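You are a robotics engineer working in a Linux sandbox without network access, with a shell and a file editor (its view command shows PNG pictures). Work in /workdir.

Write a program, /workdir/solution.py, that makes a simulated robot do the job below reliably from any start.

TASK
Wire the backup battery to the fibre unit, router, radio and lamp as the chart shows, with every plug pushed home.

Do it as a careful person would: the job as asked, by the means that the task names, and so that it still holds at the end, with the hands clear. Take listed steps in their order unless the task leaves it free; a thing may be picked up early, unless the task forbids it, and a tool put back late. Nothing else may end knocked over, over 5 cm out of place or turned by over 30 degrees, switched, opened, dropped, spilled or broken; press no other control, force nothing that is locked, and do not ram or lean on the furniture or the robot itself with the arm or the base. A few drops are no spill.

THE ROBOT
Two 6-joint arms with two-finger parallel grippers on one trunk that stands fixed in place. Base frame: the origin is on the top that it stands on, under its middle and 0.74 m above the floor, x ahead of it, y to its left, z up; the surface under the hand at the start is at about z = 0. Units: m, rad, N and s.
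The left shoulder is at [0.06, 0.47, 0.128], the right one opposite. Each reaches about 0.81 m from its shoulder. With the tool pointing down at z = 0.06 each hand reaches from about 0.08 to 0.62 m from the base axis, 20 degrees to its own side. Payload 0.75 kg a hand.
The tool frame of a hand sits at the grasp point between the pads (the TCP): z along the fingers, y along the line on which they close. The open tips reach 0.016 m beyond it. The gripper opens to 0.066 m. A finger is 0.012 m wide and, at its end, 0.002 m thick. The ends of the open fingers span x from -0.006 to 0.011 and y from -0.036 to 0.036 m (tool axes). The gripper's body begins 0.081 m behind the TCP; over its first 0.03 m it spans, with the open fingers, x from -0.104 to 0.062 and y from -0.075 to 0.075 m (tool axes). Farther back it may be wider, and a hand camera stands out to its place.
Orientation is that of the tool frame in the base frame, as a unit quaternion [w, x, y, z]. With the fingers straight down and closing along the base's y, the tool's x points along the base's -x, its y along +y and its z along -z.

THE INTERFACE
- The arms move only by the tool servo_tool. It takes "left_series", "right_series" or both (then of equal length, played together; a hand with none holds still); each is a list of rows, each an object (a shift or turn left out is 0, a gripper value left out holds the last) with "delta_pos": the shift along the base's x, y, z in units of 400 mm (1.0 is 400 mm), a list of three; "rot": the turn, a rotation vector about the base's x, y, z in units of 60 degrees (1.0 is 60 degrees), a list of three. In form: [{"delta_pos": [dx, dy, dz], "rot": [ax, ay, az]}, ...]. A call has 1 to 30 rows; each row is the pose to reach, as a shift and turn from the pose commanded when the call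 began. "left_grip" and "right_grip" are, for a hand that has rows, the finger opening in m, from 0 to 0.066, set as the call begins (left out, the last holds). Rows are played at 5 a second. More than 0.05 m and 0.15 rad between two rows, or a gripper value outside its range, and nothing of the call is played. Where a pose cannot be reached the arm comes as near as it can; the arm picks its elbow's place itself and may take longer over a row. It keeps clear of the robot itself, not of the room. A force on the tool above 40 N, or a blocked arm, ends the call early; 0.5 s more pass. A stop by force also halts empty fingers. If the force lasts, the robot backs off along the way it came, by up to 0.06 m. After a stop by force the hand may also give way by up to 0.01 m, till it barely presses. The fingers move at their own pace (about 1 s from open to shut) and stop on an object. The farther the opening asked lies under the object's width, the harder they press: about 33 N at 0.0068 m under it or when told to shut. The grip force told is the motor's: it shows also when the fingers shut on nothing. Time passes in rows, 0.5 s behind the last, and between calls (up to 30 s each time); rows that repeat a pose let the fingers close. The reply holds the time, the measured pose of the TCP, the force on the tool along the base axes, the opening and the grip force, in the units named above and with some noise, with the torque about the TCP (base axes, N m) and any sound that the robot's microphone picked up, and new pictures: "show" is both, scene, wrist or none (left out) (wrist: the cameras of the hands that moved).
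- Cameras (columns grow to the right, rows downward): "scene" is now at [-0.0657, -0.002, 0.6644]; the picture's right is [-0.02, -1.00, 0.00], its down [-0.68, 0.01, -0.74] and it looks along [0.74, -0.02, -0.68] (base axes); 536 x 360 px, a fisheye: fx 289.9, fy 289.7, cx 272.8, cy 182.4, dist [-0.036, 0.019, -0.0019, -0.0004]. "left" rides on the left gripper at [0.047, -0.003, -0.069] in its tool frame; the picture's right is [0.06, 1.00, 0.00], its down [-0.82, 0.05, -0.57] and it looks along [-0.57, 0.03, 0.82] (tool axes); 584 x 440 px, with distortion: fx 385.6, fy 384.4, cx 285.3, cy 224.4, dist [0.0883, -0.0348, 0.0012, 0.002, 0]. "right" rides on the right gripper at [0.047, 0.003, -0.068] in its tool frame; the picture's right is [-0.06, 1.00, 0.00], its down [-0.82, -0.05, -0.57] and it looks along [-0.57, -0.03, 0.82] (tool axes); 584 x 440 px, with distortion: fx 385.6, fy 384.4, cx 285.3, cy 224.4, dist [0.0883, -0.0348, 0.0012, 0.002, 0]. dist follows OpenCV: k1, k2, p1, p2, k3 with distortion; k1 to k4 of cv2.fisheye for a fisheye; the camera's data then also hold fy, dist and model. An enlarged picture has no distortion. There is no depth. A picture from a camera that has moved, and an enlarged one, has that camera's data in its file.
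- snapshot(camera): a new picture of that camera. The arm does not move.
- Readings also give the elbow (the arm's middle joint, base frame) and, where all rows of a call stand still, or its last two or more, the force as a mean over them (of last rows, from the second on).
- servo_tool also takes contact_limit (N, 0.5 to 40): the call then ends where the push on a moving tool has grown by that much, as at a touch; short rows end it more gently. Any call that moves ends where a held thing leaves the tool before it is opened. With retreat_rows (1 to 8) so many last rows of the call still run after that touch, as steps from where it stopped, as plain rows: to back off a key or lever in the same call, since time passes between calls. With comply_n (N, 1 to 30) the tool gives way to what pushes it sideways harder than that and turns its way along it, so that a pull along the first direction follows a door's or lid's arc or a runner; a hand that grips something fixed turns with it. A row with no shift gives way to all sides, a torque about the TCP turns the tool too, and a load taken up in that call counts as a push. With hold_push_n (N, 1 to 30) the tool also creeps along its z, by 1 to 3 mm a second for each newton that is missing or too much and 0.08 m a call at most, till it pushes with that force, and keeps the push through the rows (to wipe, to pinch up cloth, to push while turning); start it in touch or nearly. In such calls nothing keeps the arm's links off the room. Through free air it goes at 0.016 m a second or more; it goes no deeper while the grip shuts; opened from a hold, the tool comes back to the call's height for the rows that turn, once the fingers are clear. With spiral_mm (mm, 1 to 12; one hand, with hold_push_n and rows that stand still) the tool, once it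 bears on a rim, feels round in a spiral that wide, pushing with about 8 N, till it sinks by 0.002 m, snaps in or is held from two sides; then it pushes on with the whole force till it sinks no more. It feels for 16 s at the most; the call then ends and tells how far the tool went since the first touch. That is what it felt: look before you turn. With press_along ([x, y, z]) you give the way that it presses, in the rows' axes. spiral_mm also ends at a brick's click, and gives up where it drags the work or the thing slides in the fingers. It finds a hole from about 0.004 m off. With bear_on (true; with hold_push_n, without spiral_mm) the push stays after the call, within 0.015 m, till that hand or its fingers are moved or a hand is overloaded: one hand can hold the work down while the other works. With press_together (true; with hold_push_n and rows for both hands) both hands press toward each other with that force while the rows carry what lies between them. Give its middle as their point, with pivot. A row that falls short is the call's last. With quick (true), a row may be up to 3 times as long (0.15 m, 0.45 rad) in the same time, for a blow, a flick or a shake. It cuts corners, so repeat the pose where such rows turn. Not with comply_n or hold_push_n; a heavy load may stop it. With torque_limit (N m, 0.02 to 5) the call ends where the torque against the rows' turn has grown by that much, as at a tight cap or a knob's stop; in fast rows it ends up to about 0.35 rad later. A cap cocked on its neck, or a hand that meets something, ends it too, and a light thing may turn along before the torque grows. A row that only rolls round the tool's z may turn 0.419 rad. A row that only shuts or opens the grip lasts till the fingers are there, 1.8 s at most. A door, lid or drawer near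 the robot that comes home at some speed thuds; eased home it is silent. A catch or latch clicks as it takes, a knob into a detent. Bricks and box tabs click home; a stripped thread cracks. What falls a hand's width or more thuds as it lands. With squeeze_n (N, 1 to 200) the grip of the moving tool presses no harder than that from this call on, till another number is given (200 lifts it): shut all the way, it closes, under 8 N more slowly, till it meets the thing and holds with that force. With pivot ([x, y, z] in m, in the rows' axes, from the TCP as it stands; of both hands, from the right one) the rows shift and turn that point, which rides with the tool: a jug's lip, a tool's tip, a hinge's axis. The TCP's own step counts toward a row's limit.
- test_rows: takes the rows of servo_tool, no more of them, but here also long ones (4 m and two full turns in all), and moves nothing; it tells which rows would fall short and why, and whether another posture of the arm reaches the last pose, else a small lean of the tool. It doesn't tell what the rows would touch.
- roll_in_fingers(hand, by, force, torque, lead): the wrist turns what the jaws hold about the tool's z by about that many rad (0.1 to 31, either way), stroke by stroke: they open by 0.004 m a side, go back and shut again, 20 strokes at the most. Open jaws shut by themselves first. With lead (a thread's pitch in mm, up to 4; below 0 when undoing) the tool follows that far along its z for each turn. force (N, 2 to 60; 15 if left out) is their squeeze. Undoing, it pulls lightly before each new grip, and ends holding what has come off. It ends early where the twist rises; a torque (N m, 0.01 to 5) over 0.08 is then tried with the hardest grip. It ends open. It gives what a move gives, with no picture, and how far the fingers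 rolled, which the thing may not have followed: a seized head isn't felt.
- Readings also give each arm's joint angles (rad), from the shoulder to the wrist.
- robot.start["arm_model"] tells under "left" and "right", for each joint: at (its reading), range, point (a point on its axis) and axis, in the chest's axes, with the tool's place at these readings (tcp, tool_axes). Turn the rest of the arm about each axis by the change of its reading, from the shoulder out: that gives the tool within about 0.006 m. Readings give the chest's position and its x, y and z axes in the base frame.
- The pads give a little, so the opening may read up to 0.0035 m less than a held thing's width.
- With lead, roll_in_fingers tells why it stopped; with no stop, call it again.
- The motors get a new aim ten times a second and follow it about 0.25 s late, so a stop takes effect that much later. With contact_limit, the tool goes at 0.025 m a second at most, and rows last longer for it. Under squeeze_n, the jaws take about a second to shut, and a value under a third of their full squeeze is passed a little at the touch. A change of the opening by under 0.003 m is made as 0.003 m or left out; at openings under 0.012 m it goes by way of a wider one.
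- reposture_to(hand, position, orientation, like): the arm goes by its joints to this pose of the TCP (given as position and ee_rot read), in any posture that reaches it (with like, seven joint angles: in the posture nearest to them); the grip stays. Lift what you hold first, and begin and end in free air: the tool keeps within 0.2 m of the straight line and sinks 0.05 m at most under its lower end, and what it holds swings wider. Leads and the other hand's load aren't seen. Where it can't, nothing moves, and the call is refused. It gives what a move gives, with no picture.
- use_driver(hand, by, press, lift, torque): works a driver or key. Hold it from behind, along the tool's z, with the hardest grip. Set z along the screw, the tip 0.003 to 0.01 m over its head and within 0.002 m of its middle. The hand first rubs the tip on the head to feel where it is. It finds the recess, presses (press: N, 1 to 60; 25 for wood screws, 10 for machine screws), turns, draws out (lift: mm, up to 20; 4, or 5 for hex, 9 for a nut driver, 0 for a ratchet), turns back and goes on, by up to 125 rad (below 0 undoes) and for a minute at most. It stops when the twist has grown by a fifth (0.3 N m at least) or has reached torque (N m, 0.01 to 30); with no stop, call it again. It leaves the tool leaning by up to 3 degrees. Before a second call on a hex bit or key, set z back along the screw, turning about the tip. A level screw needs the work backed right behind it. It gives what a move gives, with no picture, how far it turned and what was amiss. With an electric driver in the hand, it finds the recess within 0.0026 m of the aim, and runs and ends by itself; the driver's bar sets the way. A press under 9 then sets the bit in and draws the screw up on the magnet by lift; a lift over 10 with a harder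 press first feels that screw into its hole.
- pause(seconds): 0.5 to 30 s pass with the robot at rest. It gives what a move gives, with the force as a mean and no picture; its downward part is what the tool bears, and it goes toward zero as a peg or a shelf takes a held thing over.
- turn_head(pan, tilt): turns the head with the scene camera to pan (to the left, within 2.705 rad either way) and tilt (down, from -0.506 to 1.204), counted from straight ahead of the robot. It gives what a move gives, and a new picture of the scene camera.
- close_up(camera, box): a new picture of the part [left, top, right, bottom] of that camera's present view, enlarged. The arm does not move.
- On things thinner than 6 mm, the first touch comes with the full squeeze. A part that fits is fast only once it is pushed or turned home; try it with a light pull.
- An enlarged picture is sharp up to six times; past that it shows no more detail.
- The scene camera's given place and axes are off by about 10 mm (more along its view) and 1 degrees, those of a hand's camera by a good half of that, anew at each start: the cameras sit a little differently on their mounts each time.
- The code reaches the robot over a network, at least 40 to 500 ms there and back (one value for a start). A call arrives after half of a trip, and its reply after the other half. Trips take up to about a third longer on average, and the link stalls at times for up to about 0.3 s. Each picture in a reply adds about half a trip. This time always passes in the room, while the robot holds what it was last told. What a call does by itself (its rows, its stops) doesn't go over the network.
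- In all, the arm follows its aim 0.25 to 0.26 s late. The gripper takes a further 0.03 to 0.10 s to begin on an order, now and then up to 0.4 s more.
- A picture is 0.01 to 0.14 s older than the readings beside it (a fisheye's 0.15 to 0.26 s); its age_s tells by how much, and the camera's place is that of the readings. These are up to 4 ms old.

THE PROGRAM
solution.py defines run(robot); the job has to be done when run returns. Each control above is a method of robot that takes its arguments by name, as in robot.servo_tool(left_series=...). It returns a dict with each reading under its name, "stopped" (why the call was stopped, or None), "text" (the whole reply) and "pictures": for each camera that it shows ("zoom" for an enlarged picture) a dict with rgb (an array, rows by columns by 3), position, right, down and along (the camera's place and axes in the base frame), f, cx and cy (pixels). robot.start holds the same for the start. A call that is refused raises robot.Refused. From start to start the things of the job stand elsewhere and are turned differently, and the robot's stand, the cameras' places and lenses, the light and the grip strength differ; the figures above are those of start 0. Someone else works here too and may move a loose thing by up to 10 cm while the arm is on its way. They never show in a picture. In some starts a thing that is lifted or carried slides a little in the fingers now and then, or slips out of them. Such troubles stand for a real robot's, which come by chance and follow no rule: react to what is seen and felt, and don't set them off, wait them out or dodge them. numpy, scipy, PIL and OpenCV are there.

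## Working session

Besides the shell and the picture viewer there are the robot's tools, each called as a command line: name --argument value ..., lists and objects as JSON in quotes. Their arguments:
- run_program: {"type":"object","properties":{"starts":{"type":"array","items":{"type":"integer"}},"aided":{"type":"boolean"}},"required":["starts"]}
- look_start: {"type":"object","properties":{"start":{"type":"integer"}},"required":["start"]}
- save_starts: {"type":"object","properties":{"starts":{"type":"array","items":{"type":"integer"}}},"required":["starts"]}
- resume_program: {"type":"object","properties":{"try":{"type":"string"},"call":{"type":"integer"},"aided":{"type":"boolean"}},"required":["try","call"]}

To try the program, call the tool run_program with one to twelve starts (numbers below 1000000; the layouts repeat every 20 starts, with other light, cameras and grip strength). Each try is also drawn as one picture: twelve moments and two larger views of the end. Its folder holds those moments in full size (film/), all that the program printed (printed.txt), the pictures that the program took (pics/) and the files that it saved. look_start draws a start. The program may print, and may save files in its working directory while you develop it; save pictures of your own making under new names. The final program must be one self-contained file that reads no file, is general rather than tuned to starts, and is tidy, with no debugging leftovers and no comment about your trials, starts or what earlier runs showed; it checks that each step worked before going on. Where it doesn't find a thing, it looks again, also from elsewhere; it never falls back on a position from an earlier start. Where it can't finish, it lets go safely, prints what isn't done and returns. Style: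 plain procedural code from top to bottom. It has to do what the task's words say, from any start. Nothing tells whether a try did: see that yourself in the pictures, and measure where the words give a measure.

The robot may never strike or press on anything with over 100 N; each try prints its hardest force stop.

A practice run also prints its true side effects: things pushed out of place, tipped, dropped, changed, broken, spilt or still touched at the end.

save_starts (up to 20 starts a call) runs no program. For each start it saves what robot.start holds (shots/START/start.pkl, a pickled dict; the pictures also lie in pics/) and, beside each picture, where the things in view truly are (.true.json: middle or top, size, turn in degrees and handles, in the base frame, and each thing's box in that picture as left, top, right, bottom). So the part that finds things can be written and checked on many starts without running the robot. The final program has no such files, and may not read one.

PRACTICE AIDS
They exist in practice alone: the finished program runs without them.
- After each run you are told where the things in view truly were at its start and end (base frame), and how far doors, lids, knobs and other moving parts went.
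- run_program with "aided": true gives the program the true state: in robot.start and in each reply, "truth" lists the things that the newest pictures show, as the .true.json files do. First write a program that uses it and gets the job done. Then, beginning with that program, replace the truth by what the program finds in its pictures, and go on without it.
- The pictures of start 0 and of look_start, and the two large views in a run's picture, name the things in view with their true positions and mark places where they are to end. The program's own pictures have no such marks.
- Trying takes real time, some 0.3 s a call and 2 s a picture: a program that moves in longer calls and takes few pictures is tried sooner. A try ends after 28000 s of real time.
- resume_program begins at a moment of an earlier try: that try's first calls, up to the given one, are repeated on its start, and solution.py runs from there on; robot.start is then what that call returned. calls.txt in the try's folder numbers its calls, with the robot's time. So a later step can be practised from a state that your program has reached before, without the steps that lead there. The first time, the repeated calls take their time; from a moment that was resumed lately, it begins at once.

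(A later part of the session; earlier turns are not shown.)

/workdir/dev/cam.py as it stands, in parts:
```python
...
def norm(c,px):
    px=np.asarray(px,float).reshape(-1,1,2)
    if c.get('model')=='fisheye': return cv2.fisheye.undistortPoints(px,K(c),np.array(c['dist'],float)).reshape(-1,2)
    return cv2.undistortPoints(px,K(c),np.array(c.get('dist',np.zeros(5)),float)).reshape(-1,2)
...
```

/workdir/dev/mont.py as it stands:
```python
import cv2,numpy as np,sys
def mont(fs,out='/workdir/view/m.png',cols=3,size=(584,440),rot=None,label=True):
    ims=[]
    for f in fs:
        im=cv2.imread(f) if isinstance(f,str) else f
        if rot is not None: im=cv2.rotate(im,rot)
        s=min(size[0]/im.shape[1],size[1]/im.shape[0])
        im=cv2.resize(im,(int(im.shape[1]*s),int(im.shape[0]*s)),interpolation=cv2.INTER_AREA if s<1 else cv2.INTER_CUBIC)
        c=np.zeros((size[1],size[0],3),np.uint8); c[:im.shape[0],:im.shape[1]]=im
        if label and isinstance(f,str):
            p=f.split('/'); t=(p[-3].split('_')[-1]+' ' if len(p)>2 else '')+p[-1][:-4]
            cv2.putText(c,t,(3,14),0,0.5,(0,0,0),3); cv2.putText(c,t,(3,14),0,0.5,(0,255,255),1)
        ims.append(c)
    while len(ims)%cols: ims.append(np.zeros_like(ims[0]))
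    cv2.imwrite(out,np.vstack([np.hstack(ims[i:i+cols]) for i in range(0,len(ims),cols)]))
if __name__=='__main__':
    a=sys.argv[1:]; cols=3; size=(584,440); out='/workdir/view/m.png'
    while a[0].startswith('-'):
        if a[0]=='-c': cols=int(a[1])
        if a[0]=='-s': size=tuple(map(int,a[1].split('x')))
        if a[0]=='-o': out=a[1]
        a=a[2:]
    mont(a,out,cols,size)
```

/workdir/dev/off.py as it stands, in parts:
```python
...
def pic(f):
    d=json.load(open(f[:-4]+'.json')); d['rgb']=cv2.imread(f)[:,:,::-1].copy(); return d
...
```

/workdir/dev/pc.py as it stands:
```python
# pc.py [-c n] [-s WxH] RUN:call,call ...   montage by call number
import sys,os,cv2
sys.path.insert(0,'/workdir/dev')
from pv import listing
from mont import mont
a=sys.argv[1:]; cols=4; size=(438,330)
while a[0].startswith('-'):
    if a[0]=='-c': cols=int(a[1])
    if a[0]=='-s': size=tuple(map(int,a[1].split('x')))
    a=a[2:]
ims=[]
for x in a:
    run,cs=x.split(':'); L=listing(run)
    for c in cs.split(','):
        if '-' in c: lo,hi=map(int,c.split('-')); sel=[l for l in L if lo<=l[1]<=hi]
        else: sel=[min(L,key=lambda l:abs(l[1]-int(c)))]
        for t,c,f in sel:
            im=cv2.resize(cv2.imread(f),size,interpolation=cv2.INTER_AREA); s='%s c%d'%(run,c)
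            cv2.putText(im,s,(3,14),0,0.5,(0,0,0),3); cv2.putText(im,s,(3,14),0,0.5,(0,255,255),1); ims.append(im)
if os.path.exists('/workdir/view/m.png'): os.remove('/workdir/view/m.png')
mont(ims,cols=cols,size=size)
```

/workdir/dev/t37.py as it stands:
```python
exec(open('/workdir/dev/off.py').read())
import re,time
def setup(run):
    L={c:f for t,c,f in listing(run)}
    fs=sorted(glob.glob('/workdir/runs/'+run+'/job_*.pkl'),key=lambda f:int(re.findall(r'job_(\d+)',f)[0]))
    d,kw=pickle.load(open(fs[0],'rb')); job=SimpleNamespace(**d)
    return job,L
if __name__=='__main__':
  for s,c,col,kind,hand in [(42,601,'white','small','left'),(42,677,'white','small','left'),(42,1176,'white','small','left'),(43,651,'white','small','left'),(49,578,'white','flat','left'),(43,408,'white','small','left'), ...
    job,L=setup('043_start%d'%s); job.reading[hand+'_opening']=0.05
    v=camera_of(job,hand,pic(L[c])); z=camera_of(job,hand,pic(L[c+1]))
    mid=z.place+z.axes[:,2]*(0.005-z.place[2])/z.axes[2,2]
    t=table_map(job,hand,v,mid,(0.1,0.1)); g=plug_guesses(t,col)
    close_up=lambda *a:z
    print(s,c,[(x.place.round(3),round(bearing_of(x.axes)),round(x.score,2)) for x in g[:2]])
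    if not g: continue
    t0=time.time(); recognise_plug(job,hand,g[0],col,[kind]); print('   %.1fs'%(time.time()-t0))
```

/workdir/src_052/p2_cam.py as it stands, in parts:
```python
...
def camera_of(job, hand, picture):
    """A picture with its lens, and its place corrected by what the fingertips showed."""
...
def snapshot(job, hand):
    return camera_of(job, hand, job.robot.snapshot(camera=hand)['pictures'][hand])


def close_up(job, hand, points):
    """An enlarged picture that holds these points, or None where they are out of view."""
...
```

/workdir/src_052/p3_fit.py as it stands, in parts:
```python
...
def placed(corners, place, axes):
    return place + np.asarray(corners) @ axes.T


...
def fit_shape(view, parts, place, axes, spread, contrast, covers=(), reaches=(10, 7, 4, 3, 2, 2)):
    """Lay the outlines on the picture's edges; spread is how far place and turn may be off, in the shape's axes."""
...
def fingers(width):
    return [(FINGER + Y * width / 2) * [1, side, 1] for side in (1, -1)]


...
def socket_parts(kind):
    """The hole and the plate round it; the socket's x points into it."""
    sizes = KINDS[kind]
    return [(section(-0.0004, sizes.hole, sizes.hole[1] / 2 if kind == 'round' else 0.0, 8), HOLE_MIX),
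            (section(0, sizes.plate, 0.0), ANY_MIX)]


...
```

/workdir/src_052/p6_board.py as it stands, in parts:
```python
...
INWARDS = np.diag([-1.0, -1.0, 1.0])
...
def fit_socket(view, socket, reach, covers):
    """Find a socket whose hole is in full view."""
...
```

View /workdir/view/m.png

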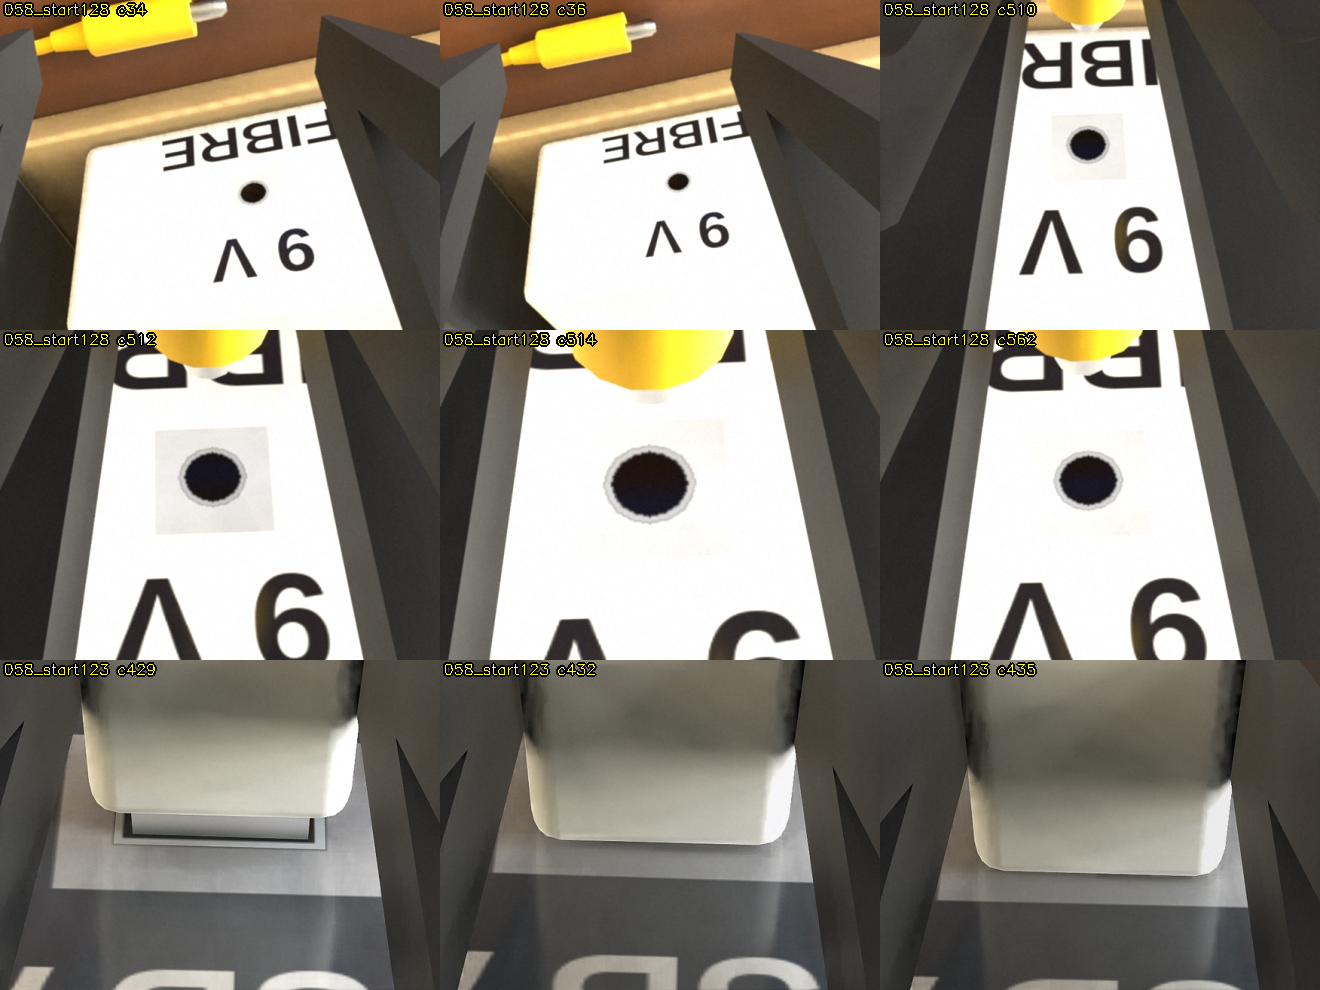

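```bash
cd /workdir; sed -n '/^def outline/,$p' src/p3_fit.py | sed -n '1,120p'; sed -n '1,12p;/^def find_hole/,/^def fit_socket/p;/^def find_sockets/,/^def calibrate_camera(/p' src/p6_board.py; grep -n "KINDS = " -A5 src/p3_fit.py; grep -ah "socket fibre unit" runs/05[38]*/trace.txt runs/04[2345]*/trace.txt | awk '{printf "%.2f ", $6}'
```

```text
def outline(view, parts, place, axes, spacing, covers):
    """Points on the outlines of the parts that nothing covers, with their outward normals and mixes."""
    hulls = [hull_of(view, placed(corners, place, axes)) for corners, _ in parts]
    covers, found = [hull_of(view, corners) for corners in covers], []
    for hull, (_, mix) in zip(hulls, parts):
        ring, _, normals, lengths = hull
        marks = np.r_[0, np.cumsum(lengths)]
        along = np.arange(spacing / 2, min(marks[-1], 4000), spacing)
        side = np.searchsorted(marks, along) - 1
        share = ((along - marks[side]) / lengths[side])[:, None]
        points = ring[side] * (1 - share) + np.roll(ring, -1, axis=0)[side] * share
        pixels = project(view, points)
        shown = np.all((pixels > 3) & (pixels < np.array(view.rgb.shape[1::-1]) - 4), axis=1)
        for _, rim, outward, _ in covers + [other for other in hulls if other is not hull and mix is not HOLE_MIX]:
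            shown &= ((pixels[:, None] - rim) * outward).sum(2).max(1) > 2.5
        found.append(np.c_[points, normals[side], np.tile(mix, (len(side), 1))][shown])
    return np.split(np.concatenate(found), [3, 5], axis=1)


def edge_strength(drop, mixes):
    return np.where(mixes.any(-1), (drop * mixes).sum(-1), 0.6 * np.linalg.norm(drop, axis=-1))


def slide_shape(view, parts, place, axes, reach, contrast, depths=(0.0,), covers=()):
    """Try the shape at all shifts across the line of sight; gives the share of edges met at the best, and its place."""
    sight = unit(place - view.place)
    best = (0.0, place)
    for depth in depths:
        moved = place + depth * sight
        scale = view.focal[0] / ((moved - view.place) @ view.axes[:, 2])
        stride = max(1.5, reach * scale / 22)
        points, normals, mixes = outline(view, parts, moved, axes, max(0.0018 * scale, 3.0), covers)
        if len(points) < 8:
            continue
        pixels, normals = project(view, points), normals * (1 + stride)
        steps = np.arange(-reach * scale, reach * scale + stride, stride)
        shifts = np.stack(np.meshgrid(steps, steps), -1).reshape(-1, 1, 2)
        drop = sample(view.smooth, shifts + pixels - normals) - sample(view.smooth, shifts + pixels + normals)
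        scores = np.clip(edge_strength(drop, mixes) / contrast, -0.3, 1).mean(1)
        if scores.max() > best[0]:
            best = (scores.max(), moved + view.axes[:, :2] @ shifts[scores.argmax(), 0] / scale)
    return best


def find_edges(view, pixels, normals, mixes, reach):
    """How far along each normal the strongest edge lies, and how strong it is."""
    steps = np.arange(-reach - 1.5, reach + 1.6, 0.5)
    profile = sample(view.smooth, pixels[:, None] + steps[:, None] * normals[:, None])
    drop = edge_strength(profile[:, :-4] - profile[:, 4:], mixes[:, None])
    peak = (drop * (1 - 0.4 * (steps[2:-2] / reach) ** 2))[:, 1:-1].argmax(1) + 1
    before, at, after = (drop[np.arange(len(drop)), peak + k] for k in (-1, 0, 1))
    fine = np.clip(0.25 * (after - before) / np.maximum(2 * at - before - after, 1e-3), -0.5, 0.5)
    return steps[peak + 2] + fine, at


def fit_shape(view, parts, place, axes, spread, contrast, covers=(), reaches=(10, 7, 4, 3, 2, 2)):
    """Lay the outlines on the picture's edges; spread is how far place and turn may be off, in the shape's axes."""
    change, share = np.zeros(6), 0.0
    spread = np.array(spread, float)
    moved, turned = place, axes
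    for reach in reaches:
        points, normals, mixes = outline(view, parts, moved, turned, 3.0, covers)
        if len(points) < 20:
            return SimpleNamespace(place=place, axes=axes, share=0.0)
        pixels = project(view, points)
        gaps, strength = find_edges(view, pixels, normals, mixes, reach)
        motions = list(axes.T) + [np.cross(axis, points - moved) for axis in axes.T]
        slopes = np.transpose([((project(view, points + 1e-5 * motion) - pixels) * normals).sum(1) / 1e-5
                               for motion in motions])
        trust = np.clip(strength / contrast - 0.3, 0, 1)
        step = np.zeros(6)
        for width in (2.0, 1.0, 0.6, 0.5):
            weights = trust * np.maximum(0, 1 - ((gaps - slopes @ step) / (0.6 + width * reach)) ** 2) ** 2
            step = np.linalg.solve(slopes.T * weights @ slopes + np.diag(spread ** -2),
                                   slopes.T @ (weights * gaps) - change / spread ** 2)
        change += step
        moved, turned = place + axes @ change[:3], axes @ turn(change[3:])
        share = np.mean((trust > 0.1) * np.maximum(0, 1 - ((gaps - slopes @ step) / 2.5) ** 2))
    return SimpleNamespace(place=moved, axes=turned, share=share)


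# ---------------------------------------------------------------- the shapes of fingers, plugs and sockets

FINGER = np.r_[box((-0.001, 0.009), (0.0, 0.0013), [0.016]), box((-0.0147, 0.0167), (0.0036, 0.0193), [-0.024])]
FINGER_MIX = (-1.0, 0.0, 1.0)
METAL_MIX = (-0.6, 0.0, 1.0)
MIX = {'blue': (-0.5, 0.0, 1.0), 'yellow': (0.5, 0.5, -0.6), 'orange': (1.0, 0.0, -0.6), 'white': (0.0, 0.0, 1.0)}
BODY = 0.028
# Widths and heights of the body, the metal tip, the socket's plate and its hole; then the tip's length.
KINDS = {'round': SimpleNamespace(body=(0.01244, 0.01244), tip=(0.0055, 0.0055), plate=(0.014, 0.014),
                                  hole=(0.00625, 0.0061), length=0.0093),
         'flat': SimpleNamespace(body=(0.017, 0.010), tip=(0.012, 0.0045), plate=(0.022, 0.014),
                                 hole=(0.01305, 0.0054), length=0.009),
         'small': SimpleNamespace(body=(0.017, 0.010), tip=(0.0083, 0.0026), plate=(0.022, 0.014),
                                  hole=(0.00945, 0.0034), length=0.0065)}


def fingers(width):
    return [(FINGER + Y * width / 2) * [1, side, 1] for side in (1, -1)]


def section(x, size, radius, steps=4):
    """Points round a cross-section with rounded corners, square to the x axis."""
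    angles = np.linspace(0, np.pi / 2, steps + 1)
    corner = np.c_[np.full(steps + 1, x), np.array(size) / 2 - radius + radius * np.c_[np.cos(angles), np.sin(angles)]]
    return np.concatenate([corner * [1, y, z] for y in (1, -1) for z in (1, -1)])


def plug_body(kind):
    """The body's corners; the plug's x points out of its tip, from the body's middle."""
    size, rounding, rings = np.array(KINDS[kind].body), 0.001 if kind == 'round' else 0.0018, []
    for angle in np.linspace(0, np.pi / 2, 4):
        inset = rounding * (1 - np.cos(angle))
        radius = (size[0] / 2 if kind == 'round' else rounding) - inset
        rings.append(section(rounding * (1 - np.sin(angle)) - BODY / 2, size - 2 * inset, radius))
    rear = np.concatenate(rings)
    return np.r_[rear, section(BODY / 2, size, size[0] / 2) if kind == 'round' else rear * [-1, 1, 1]]


def plug_tip(kind):
# ---------------------------------------------------------------- the board and its sockets

# Each socket's kind, its distance to the left of the battery's middle, and how much nearer its plate's glare makes it look.
SOCKETS = {'9 V': ('round', -0.075, 0.0011), '12 V': ('round', -0.025, 0.0011),
           'USB A': ('flat', 0.025, 0.0), 'USB B': ('flat', 0.075, 0.0),
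           'router': ('round', -0.202, 0.0009), 'fibre unit': ('round', -0.346, 0.0),
           'radio': ('small', 0.198, 0.0002), 'lamp': ('round', 0.346, 0.0008)}
PORTS = tuple(SOCKETS)[:4]
SOCKET_HEIGHT = 0.042
INWARDS = np.diag([-1.0, -1.0, 1.0])


def find_hole(view, socket, reach):
    """How clearly and where, near a socket's place, a dark hole lies in a light plate."""
    size = np.array(KINDS[socket.kind].hole)
    steps = np.arange(-reach, reach, 0.0004)
    shifts = np.stack(np.meshgrid([0.0], steps, steps), -1).reshape(-1, 1, 3)
    hole, plate = (sample(view.smooth.min(2), project(view, placed(shifts + section(0, ring, ring[1] / 2), socket.place, socket.axes)))
                   for ring in (0.55 * size, size + 0.0045))
    light = np.percentile(plate, 20, axis=1)
    scores = (light - hole.max(1)) / (light + 20)
    return scores.max(), placed(shifts[scores > scores.max() - 0.05].mean(0)[0], socket.place, socket.axes)


def fit_socket(view, socket, reach, covers):
def find_sockets(job):
    """Look at each socket from near by, and lay the board's frame along them."""
    job.sockets, fits = {}, {}
    for name in ('radio', 'lamp', 'USB B', 'USB A', '12 V', '9 V', 'router', 'fibre unit'):
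        kind, across, _ = SOCKETS[name]
        socket = SimpleNamespace(name=name, kind=kind, axes=job.board.axes @ INWARDS, across=across, filled=False,
                                 place=placed([0, across, SOCKET_HEIGHT], job.board.place, job.board.axes))
        for reach in (0.016, 0.024):
            hand, fit = look_at_socket(job, socket, reach)
            trace('socket', name, fit.share, fit.place, np.degrees(turn_vector(fit.axes @ INWARDS)))
            if fit.share > 0.6:
                break
        else:
            raise Setback('the socket of the %s is not in sight' % name)
        socket.place = fit.place
        job.sockets[name] = socket
        fits.setdefault(hand, []).append(fit)
        offsets = np.array([known.across for known in job.sockets.values()])
        places = np.array([known.place for known in job.sockets.values()])
        spread = offsets - offsets.mean()
        job.board.axes = turn(-Z * (spread @ places[:, 0]) / (spread @ spread + 0.005))
        job.board.place = (places.mean(0) - job.board.axes[:, 1] * offsets.mean()) * [1, 1, 0]
        # The sockets are level and of one height, so the slant and height at which a hand sees them tell its errors.
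        for hand, seen in fits.items():
            job.tilt[hand] = turn(np.median([turn_vector(fit.axes @ INWARDS @ job.board.axes.T) for fit in seen], axis=0))
            job.level[hand] = np.median([fit.place[2] for fit in seen]) - SOCKET_HEIGHT


def calibrate_cameras(job):
    for hand in HANDS:
        for across in (0.40, 0.30, 0.22, 0.35):
            travel(job, hand, *aim_camera(job, hand, np.array([0.48, across * SIDE[hand], 0.28]),
                                          (0.46, across * SIDE[hand], 0), 20 * SIDE[hand]), grip=0.04, heights=(0.2,))
            set_grip(job, hand, 0.04)
            view = close_up(job, hand, placed(box((-0.015, 0.02), (-0.042, 0.042), [0.016]), *tool_pose(job, hand)))
            if calibrate_camera(job, hand, view):
                break
        else:
            raise Setback('the %s fingertips are not in sight' % hand)


115:KINDS = {'round': SimpleNamespace(body=(0.01244, 0.01244), tip=(0.0055, 0.0055), plate=(0.014, 0.014),
116-                                  hole=(0.00625, 0.0061), length=0.0093),
117-         'flat': SimpleNamespace(body=(0.017, 0.010), tip=(0.012, 0.0045), plate=(0.022, 0.014),
118-                                 hole=(0.01305, 0.0054), length=0.009),
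119-         'small': SimpleNamespace(body=(0.017, 0.010), tip=(0.0083, 0.0026), plate=(0.022, 0.014),
120-                                  hole=(0.00945, 0.0034), length=0.0065)}
0.98 0.99 0.97 0.99 0.98 0.98 0.98 0.98 0.98 0.98 0.98 0.98 0.98 0.97 0.97 0.98 0.98 0.98 0.26 0.26 0.26 0.98 0.98 0.98 0.99 0.99 0.98 0.98 0.99 0.98 0.99 0.98 0.98 0.98 0.98 0.97 0.98 0.98 0.98 0.98 0.98 0.98 0.98 0.98 0.98 0.98 0.98 0.98 0.98 0.98 0.97 0.98 0.98 0.98 0.98 0.98 0.98 0.98 0.98 0.98 0.98 0.98 
```

```bash
cd /workdir; cat > solution.py <<'E'
import numpy as np
def run(robot):
    for k in range(3):
        p=robot.snapshot(camera='right')['pictures']['right']['rgb']
        print('snap',p.mean((0,1)).round(1),p[:100,:100].mean().round(1),(p.min(2)>250).mean().round(3))
    for box in ([230,200,335,279],)*5+([200,180,360,300],[260,230,310,268],[150,150,400,338],[100,100,500,400]):
        r=robot.close_up(camera='right',box=box)['pictures']['zoom']; p=r['rgb']
        print(box,p.mean((0,1)).round(1),(p.min(2)>250).mean().round(3))
E
```

```text
(no output)
```

resume_program --try "058_start128" --call 513

```text
start 128: the program ran to its end; ended at 843 s after 12 calls; force stops 0; side effects: bk yellow lead b is still touched; picture: runs/059_start128/film.png
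truly, at the start (base frame, m): yellow lead middle [0.359, -0.054, 0.003]; yellow round plug middle [0.369, 0.192, 0.006], turned -2.0 degrees; yellow round plug middle [0.35, -0.299, 0.006], turned 178.0 degrees; blue lead middle [0.409, -0.092, 0.003]; blue round plug middle [0.426, 0.153, 0.006], turned -4.0 degrees; blue round plug middle [0.392, -0.337, 0.006], turned 176.0 degrees; white lead middle [0.488, -0.021, 0.003]; white flat plug middle [0.534, -0.261, 0.005], turned -168.0 degrees; white small flat plug middle [0.434, 0.216, 0.005], turned 8.0 degrees; orange lead middle [0.497, 0.161, 0.003]; orange flat plug middle [0.422, -0.06, 0.005], turned 155.0 degrees; orange round plug middle [0.489, 0.401, 0.006], turned 9.0 degrees
truly, at the end (base frame, m): yellow lead middle [0.447, -0.163, 0.019]; yellow round plug middle [0.33, -0.046, 0.042], turned 88.0 degrees; yellow round plug middle [0.357, -0.321, 0.044], turned 90.0 degrees; blue lead middle [0.455, -0.086, 0.024]; blue round plug middle [0.329, 0.005, 0.042], turned 93.0 degrees; white lead middle [0.486, -0.021, 0.003]; white flat plug middle [0.504, -0.26, 0.005], turned 175.0 degrees; white small flat plug middle [0.434, 0.216, 0.005], turned 9.0 degrees; orange lead middle [0.5, 0.159, 0.003]; orange flat plug middle [0.426, -0.06, 0.006], turned 145.0 degrees; orange round plug middle [0.489, 0.401, 0.006], turned 9.0 degrees
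snap [134.1 107.6  82.2] 113.9 0.062
snap [144.1 115.5  89.2] 124.1 0.064
snap [151.9 122.1  94.6] 131.7 0.065
[230, 200, 335, 279] [125.9 114.1  84.6] 0.0
[230, 200, 335, 279] [133.9 121.9  90.7] 0.0
[230, 200, 335, 279] [129.4 117.5  87.2] 0.0
[230, 200, 335, 279] [131.  119.1  88.5] 0.0
[230, 200, 335, 279] [129.3 117.4  87.2] 0.0
[200, 180, 360, 300] [109.3 100.7  80. ] 0.0
[260, 230, 310, 268] [196.  183.  145.5] 0.0
[150, 150, 400, 338] [93.2 83.5 66.6] 0.0
[100, 100, 500, 400] [89.1 75.6 59.1] 0.0
```

```bash
cd /workdir; cat > dev/t58.py <<'E'
exec(open('/workdir/dev/t37.py').read().split("if __name__")[0])
trace=lambda *a:None
out=[]
for run in sorted(glob.glob('/workdir/runs/05[38]_start*')):
    run=run.split('/')[-1]
    job,L=setup(run); s=job.sockets['fibre unit']
    lines=[l.split() for l in open('/workdir/runs/'+run+'/trace.txt')]
    cur=None; prev=None; row=[]
    for l in lines:
        if l[2:4]==['==','connect']: cur=l[4]
        if cur=='fibre' and l[2]=='hole':
            c=int(l[0]); v=camera_of(job,'right',pic(L[c]))
            cov=[placed(k,*v.tool) for k in fingers(0.0112)]
            s.axes=job.tilt['right']@job.board.axes@INWARDS
            full=fit_socket(v,s,0.01,cov)
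            parts=socket_parts('round')[:1]
            h=fit_shape(v,parts,full.place,s.axes,[0.01]*3+[0.001]*3,10,cov,(6,4,3,2,2))
            row.append('%.2f %.1f'%(full.share,1000*(np.linalg.norm(h.place-v.place)-np.linalg.norm(full.place-v.place)))+(' x%.1f'%(h.place[0]*1000) if '128' in run else ''))
    print(run,' | '.join(row))
E
python3 dev/t58.py
```

```text
053_start100 0.96 -5.8 | 0.92 -5.7 | 0.89 -5.8
053_start101 0.97 -3.9 | 0.93 -5.6 | 0.90 -5.8
053_start102 0.95 -5.3 | 0.90 -5.8 | 0.87 -5.5
053_start103 0.98 -3.9 | 0.93 -5.6 | 0.91 -5.8Traceback (most recent call last):
  File "/workdir/dev/t58.py", line 12, in <module>
    c=int(l[0]); v=camera_of(job,'right',pic(L[c]))
                                             ~^^^
KeyError: 312
```

```bash
cd /workdir; sed -i "s/if cur=='fibre' and l\[2\]=='hole':/if cur=='fibre' and l[2]=='hole' and int(l[0]) in L:/" dev/t58.py; python3 dev/t58.py | cut -c1-200
```

```text
053_start100 0.96 -5.8 | 0.92 -5.7 | 0.89 -5.8
053_start101 0.97 -3.9 | 0.93 -5.6 | 0.90 -5.8
053_start102 0.95 -5.3 | 0.90 -5.8 | 0.87 -5.5
053_start103 0.98 -3.9 | 0.93 -5.6 | 0.91 -5.8
053_start104 0.00 0.0 | 0.80 -3.7
053_start105 0.97 -6.5 | 0.93 -7.3 | 0.90 -7.1
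053_start106 0.96 -5.1 | 0.91 -5.9 | 0.89 -5.9
053_start107 0.96 -6.0 | 0.91 -6.8 | 0.89 -6.7
053_start108 0.95 -6.9 | 0.89 -7.1 | 0.88 -6.8
053_start109 0.96 -5.7 | 0.91 -6.1 | 0.89 -6.1
058_start120 0.97 -4.7 | 0.92 -5.6 | 0.89 -5.8
058_start121 0.96 -5.8 | 0.91 -6.4 | 0.88 -6.3
058_start122 0.97 -3.9 | 0.92 -4.9 | 0.88 -2.9
058_start123 0.95 -7.2 | 0.89 -7.2 | 0.88 -6.9
058_start124 0.95 -6.4 | 0.89 -6.8 | 0.88 -6.4
058_start125 0.98 -4.6 | 0.93 -5.8 | 0.91 -5.8
058_start126 0.96 -5.5 | 0.91 -6.3 | 0.89 -6.4
058_start127 0.96 -5.4 | 0.92 -6.3 | 0.89 -6.2
058_start128 0.79 -6.8 x319.0 | 0.90 -7.7 x320.5 | 0.26 -0.3 x320.5 | 0.96 -5.7 x319.3 | 0.27 -0.5 x320.4 | 0.95 -6.4 x319.4 | 0.90 -7.7 x320.4 | 0.87 -7.5 x320.5
058_start129 0.97 -3.8 | 0.92 -6.3 | 0.89 -6.2
```

```bash
cd /workdir; grep -a "inspect radio" -A1 runs/058_start125/trace.txt | sed -E "s/\{'hand.*\}//" | cut -c1-150; grep -ah " inspect " runs/05[38]*/trace.txt | sed -E "s/\{'hand.*\}/|/" | awk -F'|' '{split($2,a," "); if(a[1]<0.8) print}' | cut -c1-120; python3 dev/pc.py -c 3 -s 440x330 058_start125:784,785,786,881,882
```

```text
538 1011 inspect radio  0.9609 [6.629 -0.4162 0.4002] [0.002 1.163 0.161]
539 1011  sight 0.9728 miss [6.63 -0.1826 -0.1527] gap -0.2038 [-0.003 1.164 0.1627] at [316.4 128.3 43.37] [0.7022 -1.913 1.298] F [-0.6 0.6 3.5]
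--
740 1369 inspect radio  0.979 [6.792 -0.3178 0.4159] [-0.043 -2.455 2.002]
741 1369  sight 0.9666 miss [6.789 0.1448 -0.015] gap 0.3198 [-0.046 -2.455 2.004] at [316.4 128.5 43.25] [0.7038 -1.913 1.299] F [-6.3 5.7 1.7]
--
789 1462 inspect radio  0.7421 [5.708 -0.8448 6.092] [-0.1283 -14.28 1.025]
790 1462  sight 0.9718 miss [5.71 -0.464 5.861] gap -3.717 [-0.1304 -14.27 1.026] at [316.4 128.4 43.05] [0.7047 -1.912 1.3] F [-6.2 5.8 0.1]
--
885 1684 inspect radio  0.9766 [6.619 -0.3652 0.3489] [-0.041 -2.382 1.984]
886 1684  sight 0.976 miss [6.619 0.090 0.1382] gap 0.2668 [-0.045 -2.381 1.986] at [316.4 128.5 43.03] [0.7032 -1.913 1.298] F [-8.6 9.1 0.2]
197 346 inspect router | 0.7919 [9.959 1.842 1.175] [-0.007 -2.121 0.3806]
846 1311 inspect radio | 0.4761 [20.72 -0.732 -4.451] [-0.3516 -7.306 5.504]
777 1223 inspect radio | 0.5375 [16.8 -3.373 -4.474] [-0.069 4.632 -1.714]
632 930 inspect USB B | 0.2825 [-2.797 -7.883 10.61] [0.1754 -8.442 -2.377]
912 1372 inspect radio | 0.4485 [-3.478 -0.7632 9.477] [-0.097 3.504 -3.176]
775 1450 inspect radio | 0.5104 [15.45 -2.494 -3.604] [-0.026 4.997 -0.5931]
789 1462 inspect radio | 0.7421 [5.708 -0.8448 6.092] [-0.1283 -14.28 1.025]
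169 290 inspect 12 V | 0.3547 [8.775 -1.662 7.418] [-1.086 9.072 -13.63]
```

View /workdir/view/m.png

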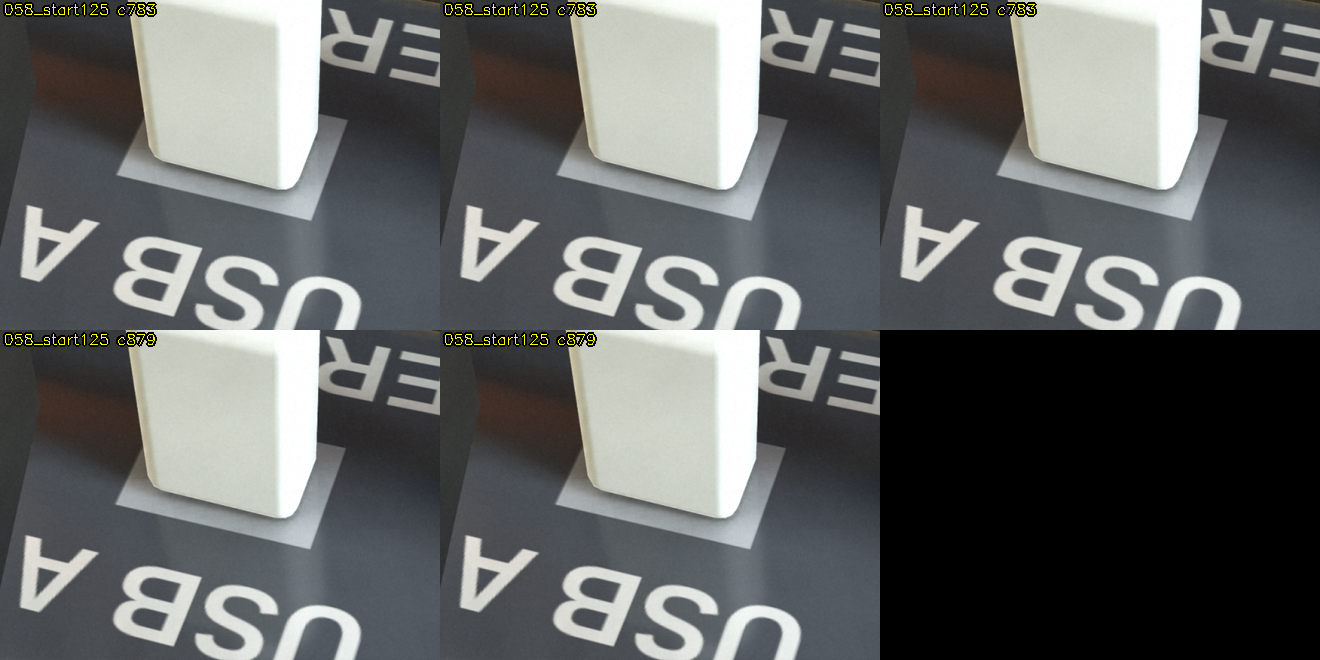

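```bash
cd /workdir && wc -l src/*.py && cat dev/b.sh && cat src/p0_head.py src/p1_arm.py src/p2_cam.py
```

```text
   26 src/p0_head.py
  199 src/p1_arm.py
   74 src/p2_cam.py
  174 src/p3_fit.py
   63 src/p4_room.py
  189 src/p5_table.py
  131 src/p6_board.py
  411 src/p7_pick.py
  215 src/p8_push.py
  253 src/p9_main.py
 1735 total
#!/bin/bash
cd /workdir; cat src/p*.py "${@/#/dev/}" > solution.py; python3 -c "exec(open('solution.py').read())" && (python3 -m pyflakes solution.py 2>/dev/null | head; true)
"""Wire the backup battery to the four devices as the chart shows."""
from contextlib import suppress
from itertools import permutations, product
from types import SimpleNamespace

import cv2
import numpy as np
from scipy.spatial.transform import Rotation

HANDS = ('left', 'right')
SIDE = {'left': 1, 'right': -1}
X, Y, Z = np.eye(3)


class Setback(Exception):
    """A step did not work; the job takes a new look and tries again."""


class Lost(Setback):
    """A plug is nowhere to be seen; the job goes on with the others and comes back to it."""


def altered(thing, **changes):
    return SimpleNamespace(**{**vars(thing), **changes})


# ---------------------------------------------------------------- the arms

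SHOULDER = np.array([0.06, 0.47, 0.128])
UPPER_ARM = np.array([0.05955, 0.0, 0.3])
FOREARM = 0.3
WRIST_TO_TCP = 0.1993
REACH = 0.599
ARM_RADIUS = 0.031
AERIAL_TIP = np.array([-0.046, 0.229, 0.23])
JOINT_RANGE = np.array([[-3.054, -1.815, 0.035, -3.054, -1.832, -3.054],
                        [3.054, 1.221, 3.106, 3.054, 2.199, 3.054]])
TOOL_ON_WRIST = np.array([[0.0, 0, 1], [0, 1, 0], [-1, 0, 0]])
# A joint rests short of its aim by its sag, and by its friction on the side it came from (rad).
SAG = np.array([0.0, -0.019, -0.007, 0.001, 0.0, 0.0])
FRICTION = np.array([0.002, 0.015, 0.007, 0.003, 0.003, 0.002])
STIFFNESS = np.array([60.0, 135.0, 120.0, 58.0, 58.0, 10.0])


def turn(vector):
    return Rotation.from_rotvec(vector).as_matrix()


def turn_vector(matrix):
    return Rotation.from_matrix(matrix).as_rotvec()


def unit(vector):
    return vector / np.linalg.norm(vector)


def heading(degrees):
    return np.array([np.cos(np.radians(degrees)), np.sin(np.radians(degrees)), 0.0])


def wrap(degrees):
    return (degrees + 180) % 360 - 180


def hand_axes(yaw, pitch=0.0, roll=0.0):
    """Fingers down, camera side towards yaw, the wrist leant that way by pitch; roll is about the level x."""
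    return Rotation.from_euler('ZXY', [yaw, roll, pitch], degrees=True).as_matrix() * [1, -1, -1]


def forward(hand, joints):
    """Place and axes of the tool, and its Jacobian."""
    side = SIDE[hand]
    pivots = np.array([[0, 0, -side], Y, Y, [-side, 0, 0], Y, [-side, 0, 0]], float)
    links = [SHOULDER * [1, side, 1], 0 * X, UPPER_ARM, FOREARM * X, 0 * X, 0 * X]
    place, axes, points, lines = np.zeros(3), np.eye(3), [], []
    for pivot, link, angle in zip(pivots, links, joints - [0, 0, np.pi / 2, 0, 0, 0]):
        place = place + axes @ link
        points.append(place)
        lines.append(axes @ pivot)
        axes = axes @ turn(pivot * angle)
    place = place + axes[:, 0] * WRIST_TO_TCP
    return place, axes @ TOOL_ON_WRIST, np.vstack([np.cross(lines, place - points).T, np.transpose(lines)])


def wrist_offset(hand, place, axes):
    return place - axes[:, 2] * WRIST_TO_TCP - SHOULDER * [1, SIDE[hand], 1]


def inverse(hand, place, axes):
    side = SIDE[hand]
    wrist = wrist_offset(hand, place, axes)
    upper, bend = np.linalg.norm(UPPER_ARM), np.arctan2(UPPER_ARM[0], UPPER_ARM[2])
    span = min(np.linalg.norm(wrist), upper + FOREARM - 1e-4)
    bearing = np.arctan2(wrist[1], wrist[0])
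    rise = np.arctan2(wrist[2], np.hypot(wrist[0], wrist[1]))
    shoulder = np.pi / 2 - rise - bend - np.arccos((upper ** 2 + span ** 2 - FOREARM ** 2) / (2 * upper * span))
    elbow = np.pi + bend - np.arccos((upper ** 2 + FOREARM ** 2 - span ** 2) / (2 * upper * FOREARM))
    rest = turn(Y * (np.pi / 2 - shoulder - elbow)) @ turn(-Z * bearing) @ axes @ TOOL_ON_WRIST.T
    return np.array([-side * bearing, shoulder, elbow, -side * np.arctan2(rest[1, 0], -rest[2, 0]),
                     np.arccos(np.clip(rest[0, 0], -1, 1)), -side * np.arctan2(rest[0, 1], rest[0, 2])])


def reachable(hand, place, axes, slack=0.0, joint_slack=0.04):
    if np.linalg.norm(wrist_offset(hand, place, axes)) > REACH - slack:
        return False
    joints = inverse(hand, place, axes)
    return bool(np.all(joints > JOINT_RANGE[0] + joint_slack) and np.all(joints < JOINT_RANGE[1] - joint_slack))


def arm_points(job, hand, place, axes):
    """Points along both sides of the arm, in the board's frame, with the known error of the readings taken out."""
    axes = job.tilt[hand].T @ axes
    joints = inverse(hand, place, axes)
    shoulder, wrist = SHOULDER * [1, SIDE[hand], 1], place - axes[:, 2] * WRIST_TO_TCP
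    elbow = shoulder + turn(-Z * SIDE[hand] * joints[0]) @ turn(Y * joints[1]) @ UPPER_ARM
    middle = np.r_[np.linspace(shoulder, elbow, 10), np.linspace(elbow, wrist, 30), np.linspace(wrist, place, 6)[1:3]]
    aside = np.outer(np.r_[np.full(10, 0.028), np.linspace(0.028, 0.006, 32)], unit(np.cross(Z, wrist - shoulder)))
    return (np.r_[middle + aside, middle, middle - aside] - job.board.place) @ job.board.axes


def lean_to_reach(job, hand, place, axes):
    """The axes, leant towards the shoulder as far as it takes to reach the place, with the forearm over the aerial."""
    for _ in range(120):
        wrist = wrist_offset(hand, place, axes)
        over_aerial = np.linalg.norm(arm_points(job, hand, place, axes) - AERIAL_TIP, axis=1).min()
        if np.linalg.norm(wrist) <= REACH and over_aerial > ARM_RADIUS + 0.0005:
            break
        axes = turn(0.005 * unit(np.cross(axes[:, 2], wrist))) @ axes
    return axes


def joints_now(job, hand):
    """The joint readings, which are coarse, refined by the reading of the tool's place."""
    joints = np.delete(job.reading[hand + '_joint angles'], 2)
    place, _, jacobian = forward(hand, joints)
    return joints + np.linalg.pinv(jacobian[:3]) @ (job.reading[hand + '_position'] - place)


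def tool_pose(job, hand):
    return forward(hand, joints_now(job, hand))[:2]


def opening(job, hand):
    return job.reading[hand + '_opening']


def take_command(job, hand, place, axes):
    """Go to a pose by the joints, after which the commanded pose is known exactly."""
    x, y, z, w = Rotation.from_matrix(axes).as_quat()
    joints = inverse(hand, place, axes)
    job.reading = job.robot.reposture_to(hand=hand, position=place.tolist(), orientation=[w, x, y, z],
                                         like=np.insert(joints, 2, 0.0).tolist())
    job.aim[hand] = joints


def renew_command(job, hand):
    """A stop leaves the commanded pose a little unsure; in free air it is made known again."""
    place, axes, _ = forward(hand, job.aim[hand])
    take_command(job, hand, place, lean_to_reach(job, hand, place, axes))


def play(job, hand, aims, grip=None):
    """Command these joint angles one after the other, in rows short enough for the servo."""
    path = [job.aim[hand]]
    for aim in np.clip(aims, JOINT_RANGE[0] + 0.005, JOINT_RANGE[1] - 0.005):
        (place, axes, _), (last_place, last_axes, _) = forward(hand, aim), forward(hand, path[-1])
        length = max(np.linalg.norm(place - last_place) / 0.04, np.linalg.norm(turn_vector(axes @ last_axes.T)) / 0.13,
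                     np.abs(aim - path[-1]).max() / 0.25)
        path += list(np.linspace(path[-1], aim, int(length) + 2)[1:])
    for first in range(1, len(path), 22):
        start, start_axes, _ = forward(hand, job.aim[hand])
        rows = []
        for aim in path[first:first + 22]:
            place, axes, _ = forward(hand, aim)
            rows.append({'delta_pos': ((place - start) / 0.4).tolist(),
                         'rot': (turn_vector(axes @ start_axes.T) / (np.pi / 3)).tolist()})
        order = {hand + '_series': rows}
        if grip is not None and first == 1:
            order[hand + '_grip'] = float(grip)
        job.reading = job.robot.servo_tool(**order)
        job.aim[hand] = aim
        trace_servo(job, hand)
        if job.reading['stopped']:
            job.aim[hand] = joints_now(job, hand) + SAG
            raise Setback('the %s arm stopped: %s' % (hand, job.reading['stopped']))
        if np.abs(joints_now(job, hand) - aim).max() > 0.4:
            job.aim[hand] = joints_now(job, hand)
            raise Setback('the %s arm does not follow' % hand)


def joint_path(job, hand, poses, pace):
    """Joint angles along straight lines from where the tool is through the poses."""
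    path = [joints_now(job, hand)]
    for place, axes in poses:
        begin, end = path[-1], inverse(hand, place, lean_to_reach(job, hand, place, axes))
        start = forward(hand, begin)[0]
        count = int(max(np.linalg.norm(place - start) / pace, np.abs(end - begin)[3:].max() / 0.12)) + 1
        for share in np.arange(1, count + 1) / count:
            blend = begin + share * (end - begin)
            between = start + share * (place - start)
            joints = inverse(hand, between, lean_to_reach(job, hand, between, forward(hand, blend)[1]))
            path.append(joints if np.abs(joints - blend).max() < 1.0 else blend)


def move(job, hand, *poses, pace=0.03, grip=None):
    """Take the tool through the poses, making up for sag and friction; gives how far each joint fell short."""
    path, aims = joint_path(job, hand, poses, pace), []
    for joints, step in zip(path[1:], np.diff(path, axis=0)):
        job.way[hand] = np.where(np.abs(step) > 0.001, np.sign(step), job.way[hand])
        aims.append(joints + SAG + FRICTION * job.way[hand] + job.trim[hand])
    play(job, hand, aims + aims[-1:] * 2, grip)
    return path[-1] - joints_now(job, hand)


def nudge(job, hand, place, axes, pace=0.012, gain=0.6):
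    """A short move in free air, from whose shortfall the next one learns."""
    short = move(job, hand, (place, axes), pace=pace)
    job.trim[hand] = np.clip(job.trim[hand] + gain * short, -0.03, 0.03)


def set_grip(job, hand, width):
    play(job, hand, [job.aim[hand]] * 5, width)


# ---------------------------------------------------------------- the hand cameras

def camera_of(job, hand, picture):
    """A picture with its lens, and its place corrected by what the fingertips showed."""
    tool, mount = tool_pose(job, hand), job.mount[hand]
    return SimpleNamespace(
        rgb=np.ascontiguousarray(picture['rgb']), smooth=cv2.GaussianBlur(picture['rgb'].astype(np.float32), (0, 0), 1.0),
        tool=tool, place=placed(mount.place + mount.error, *tool), axes=tool[1] @ mount.axes,
        focal=np.array([picture['f'], picture.get('fy', picture['f'])]),
        centre=np.array([picture['cx'], picture['cy']]), bend=picture.get('dist'))


def project(view, points):
    local = (np.asarray(points) - view.place) @ view.axes
    flat = local[..., :2] / np.maximum(local[..., 2:], 1e-3)
    if view.bend is not None:
        k1, k2, p1, p2, k3 = view.bend
        x, y = flat[..., 0], flat[..., 1]
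        square = np.minimum(x * x + y * y, 1.5)
        gain = 1 + square * (k1 + square * (k2 + square * k3))
        flat = np.stack([x * gain + 2 * p1 * x * y + p2 * (square + 2 * x * x),
                         y * gain + 2 * p2 * x * y + p1 * (square + 2 * y * y)], -1)
    return flat * view.focal + view.centre


def sample(image, pixels):
    pixels = np.asarray(pixels, np.float32)
    return cv2.remap(image, pixels[..., 0], pixels[..., 1], cv2.INTER_LINEAR, borderMode=cv2.BORDER_REPLICATE)


def snapshot(job, hand):
    return camera_of(job, hand, job.robot.snapshot(camera=hand)['pictures'][hand])


def close_up(job, hand, points):
    """An enlarged picture that holds these points, or None where they are out of view."""
    whole = altered(job.lens[hand])
    place, axes = tool_pose(job, hand)
    whole.place, whole.axes = place + axes @ (job.mount[hand].place + job.mount[hand].error), axes @ job.mount[hand].axes
    size = np.array(whole.rgb.shape[1::-1], float)
    pixels = project(whole, points)
    middle = (pixels.min(0) + pixels.max(0)) / 2
    if np.any(middle < 0) or np.any(middle > size):
        return None
    half = size / 2 * np.clip((np.ptp(pixels, axis=0) / size).max(), 0.18, 0.9)
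    middle = np.clip(middle, half, size - half)
    box = np.clip(np.r_[middle - half, middle + half], 0, np.r_[size, size])
    return camera_of(job, hand, job.robot.close_up(camera=hand, box=box.tolist())['pictures']['zoom'])


def aim_camera(job, hand, place, target, yaw=0.0):
    """The tool pose that puts the camera at a place, looking at a target."""
    mount = job.mount[hand]
    axes = hand_axes(yaw, -35)
    along, wanted = axes @ mount.axes[:, 2], unit(np.subtract(target, place))
    axes = turn(unit(np.cross(along, wanted)) * np.arccos(along @ wanted)) @ axes
    return place - axes @ mount.place, axes


def new_job(robot):
    job = SimpleNamespace(robot=robot, reading=robot.start, aim={}, way={}, trim={}, tilt={}, level={}, mount={}, lens={},
                          busy=None, holding=None, glimpsed=None, setbacks=0, changes=0, sockets={},
                          board=SimpleNamespace(place=0.33 * X, axes=np.eye(3)))
    for hand in HANDS:
        picture = robot.start['pictures'][hand]
        place, axes = tool_pose(job, hand)
        left, _, right = np.linalg.svd(np.c_[picture['right'], picture['down'], picture['along']])
        job.mount[hand] = SimpleNamespace(place=axes.T @ (picture['position'] - place), axes=axes.T @ left @ right,
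                                          error=np.zeros(3))
        job.lens[hand] = camera_of(job, hand, picture)
        job.way[hand], job.trim[hand], job.tilt[hand] = np.zeros(6), np.zeros(6), np.eye(3)
    return job
```

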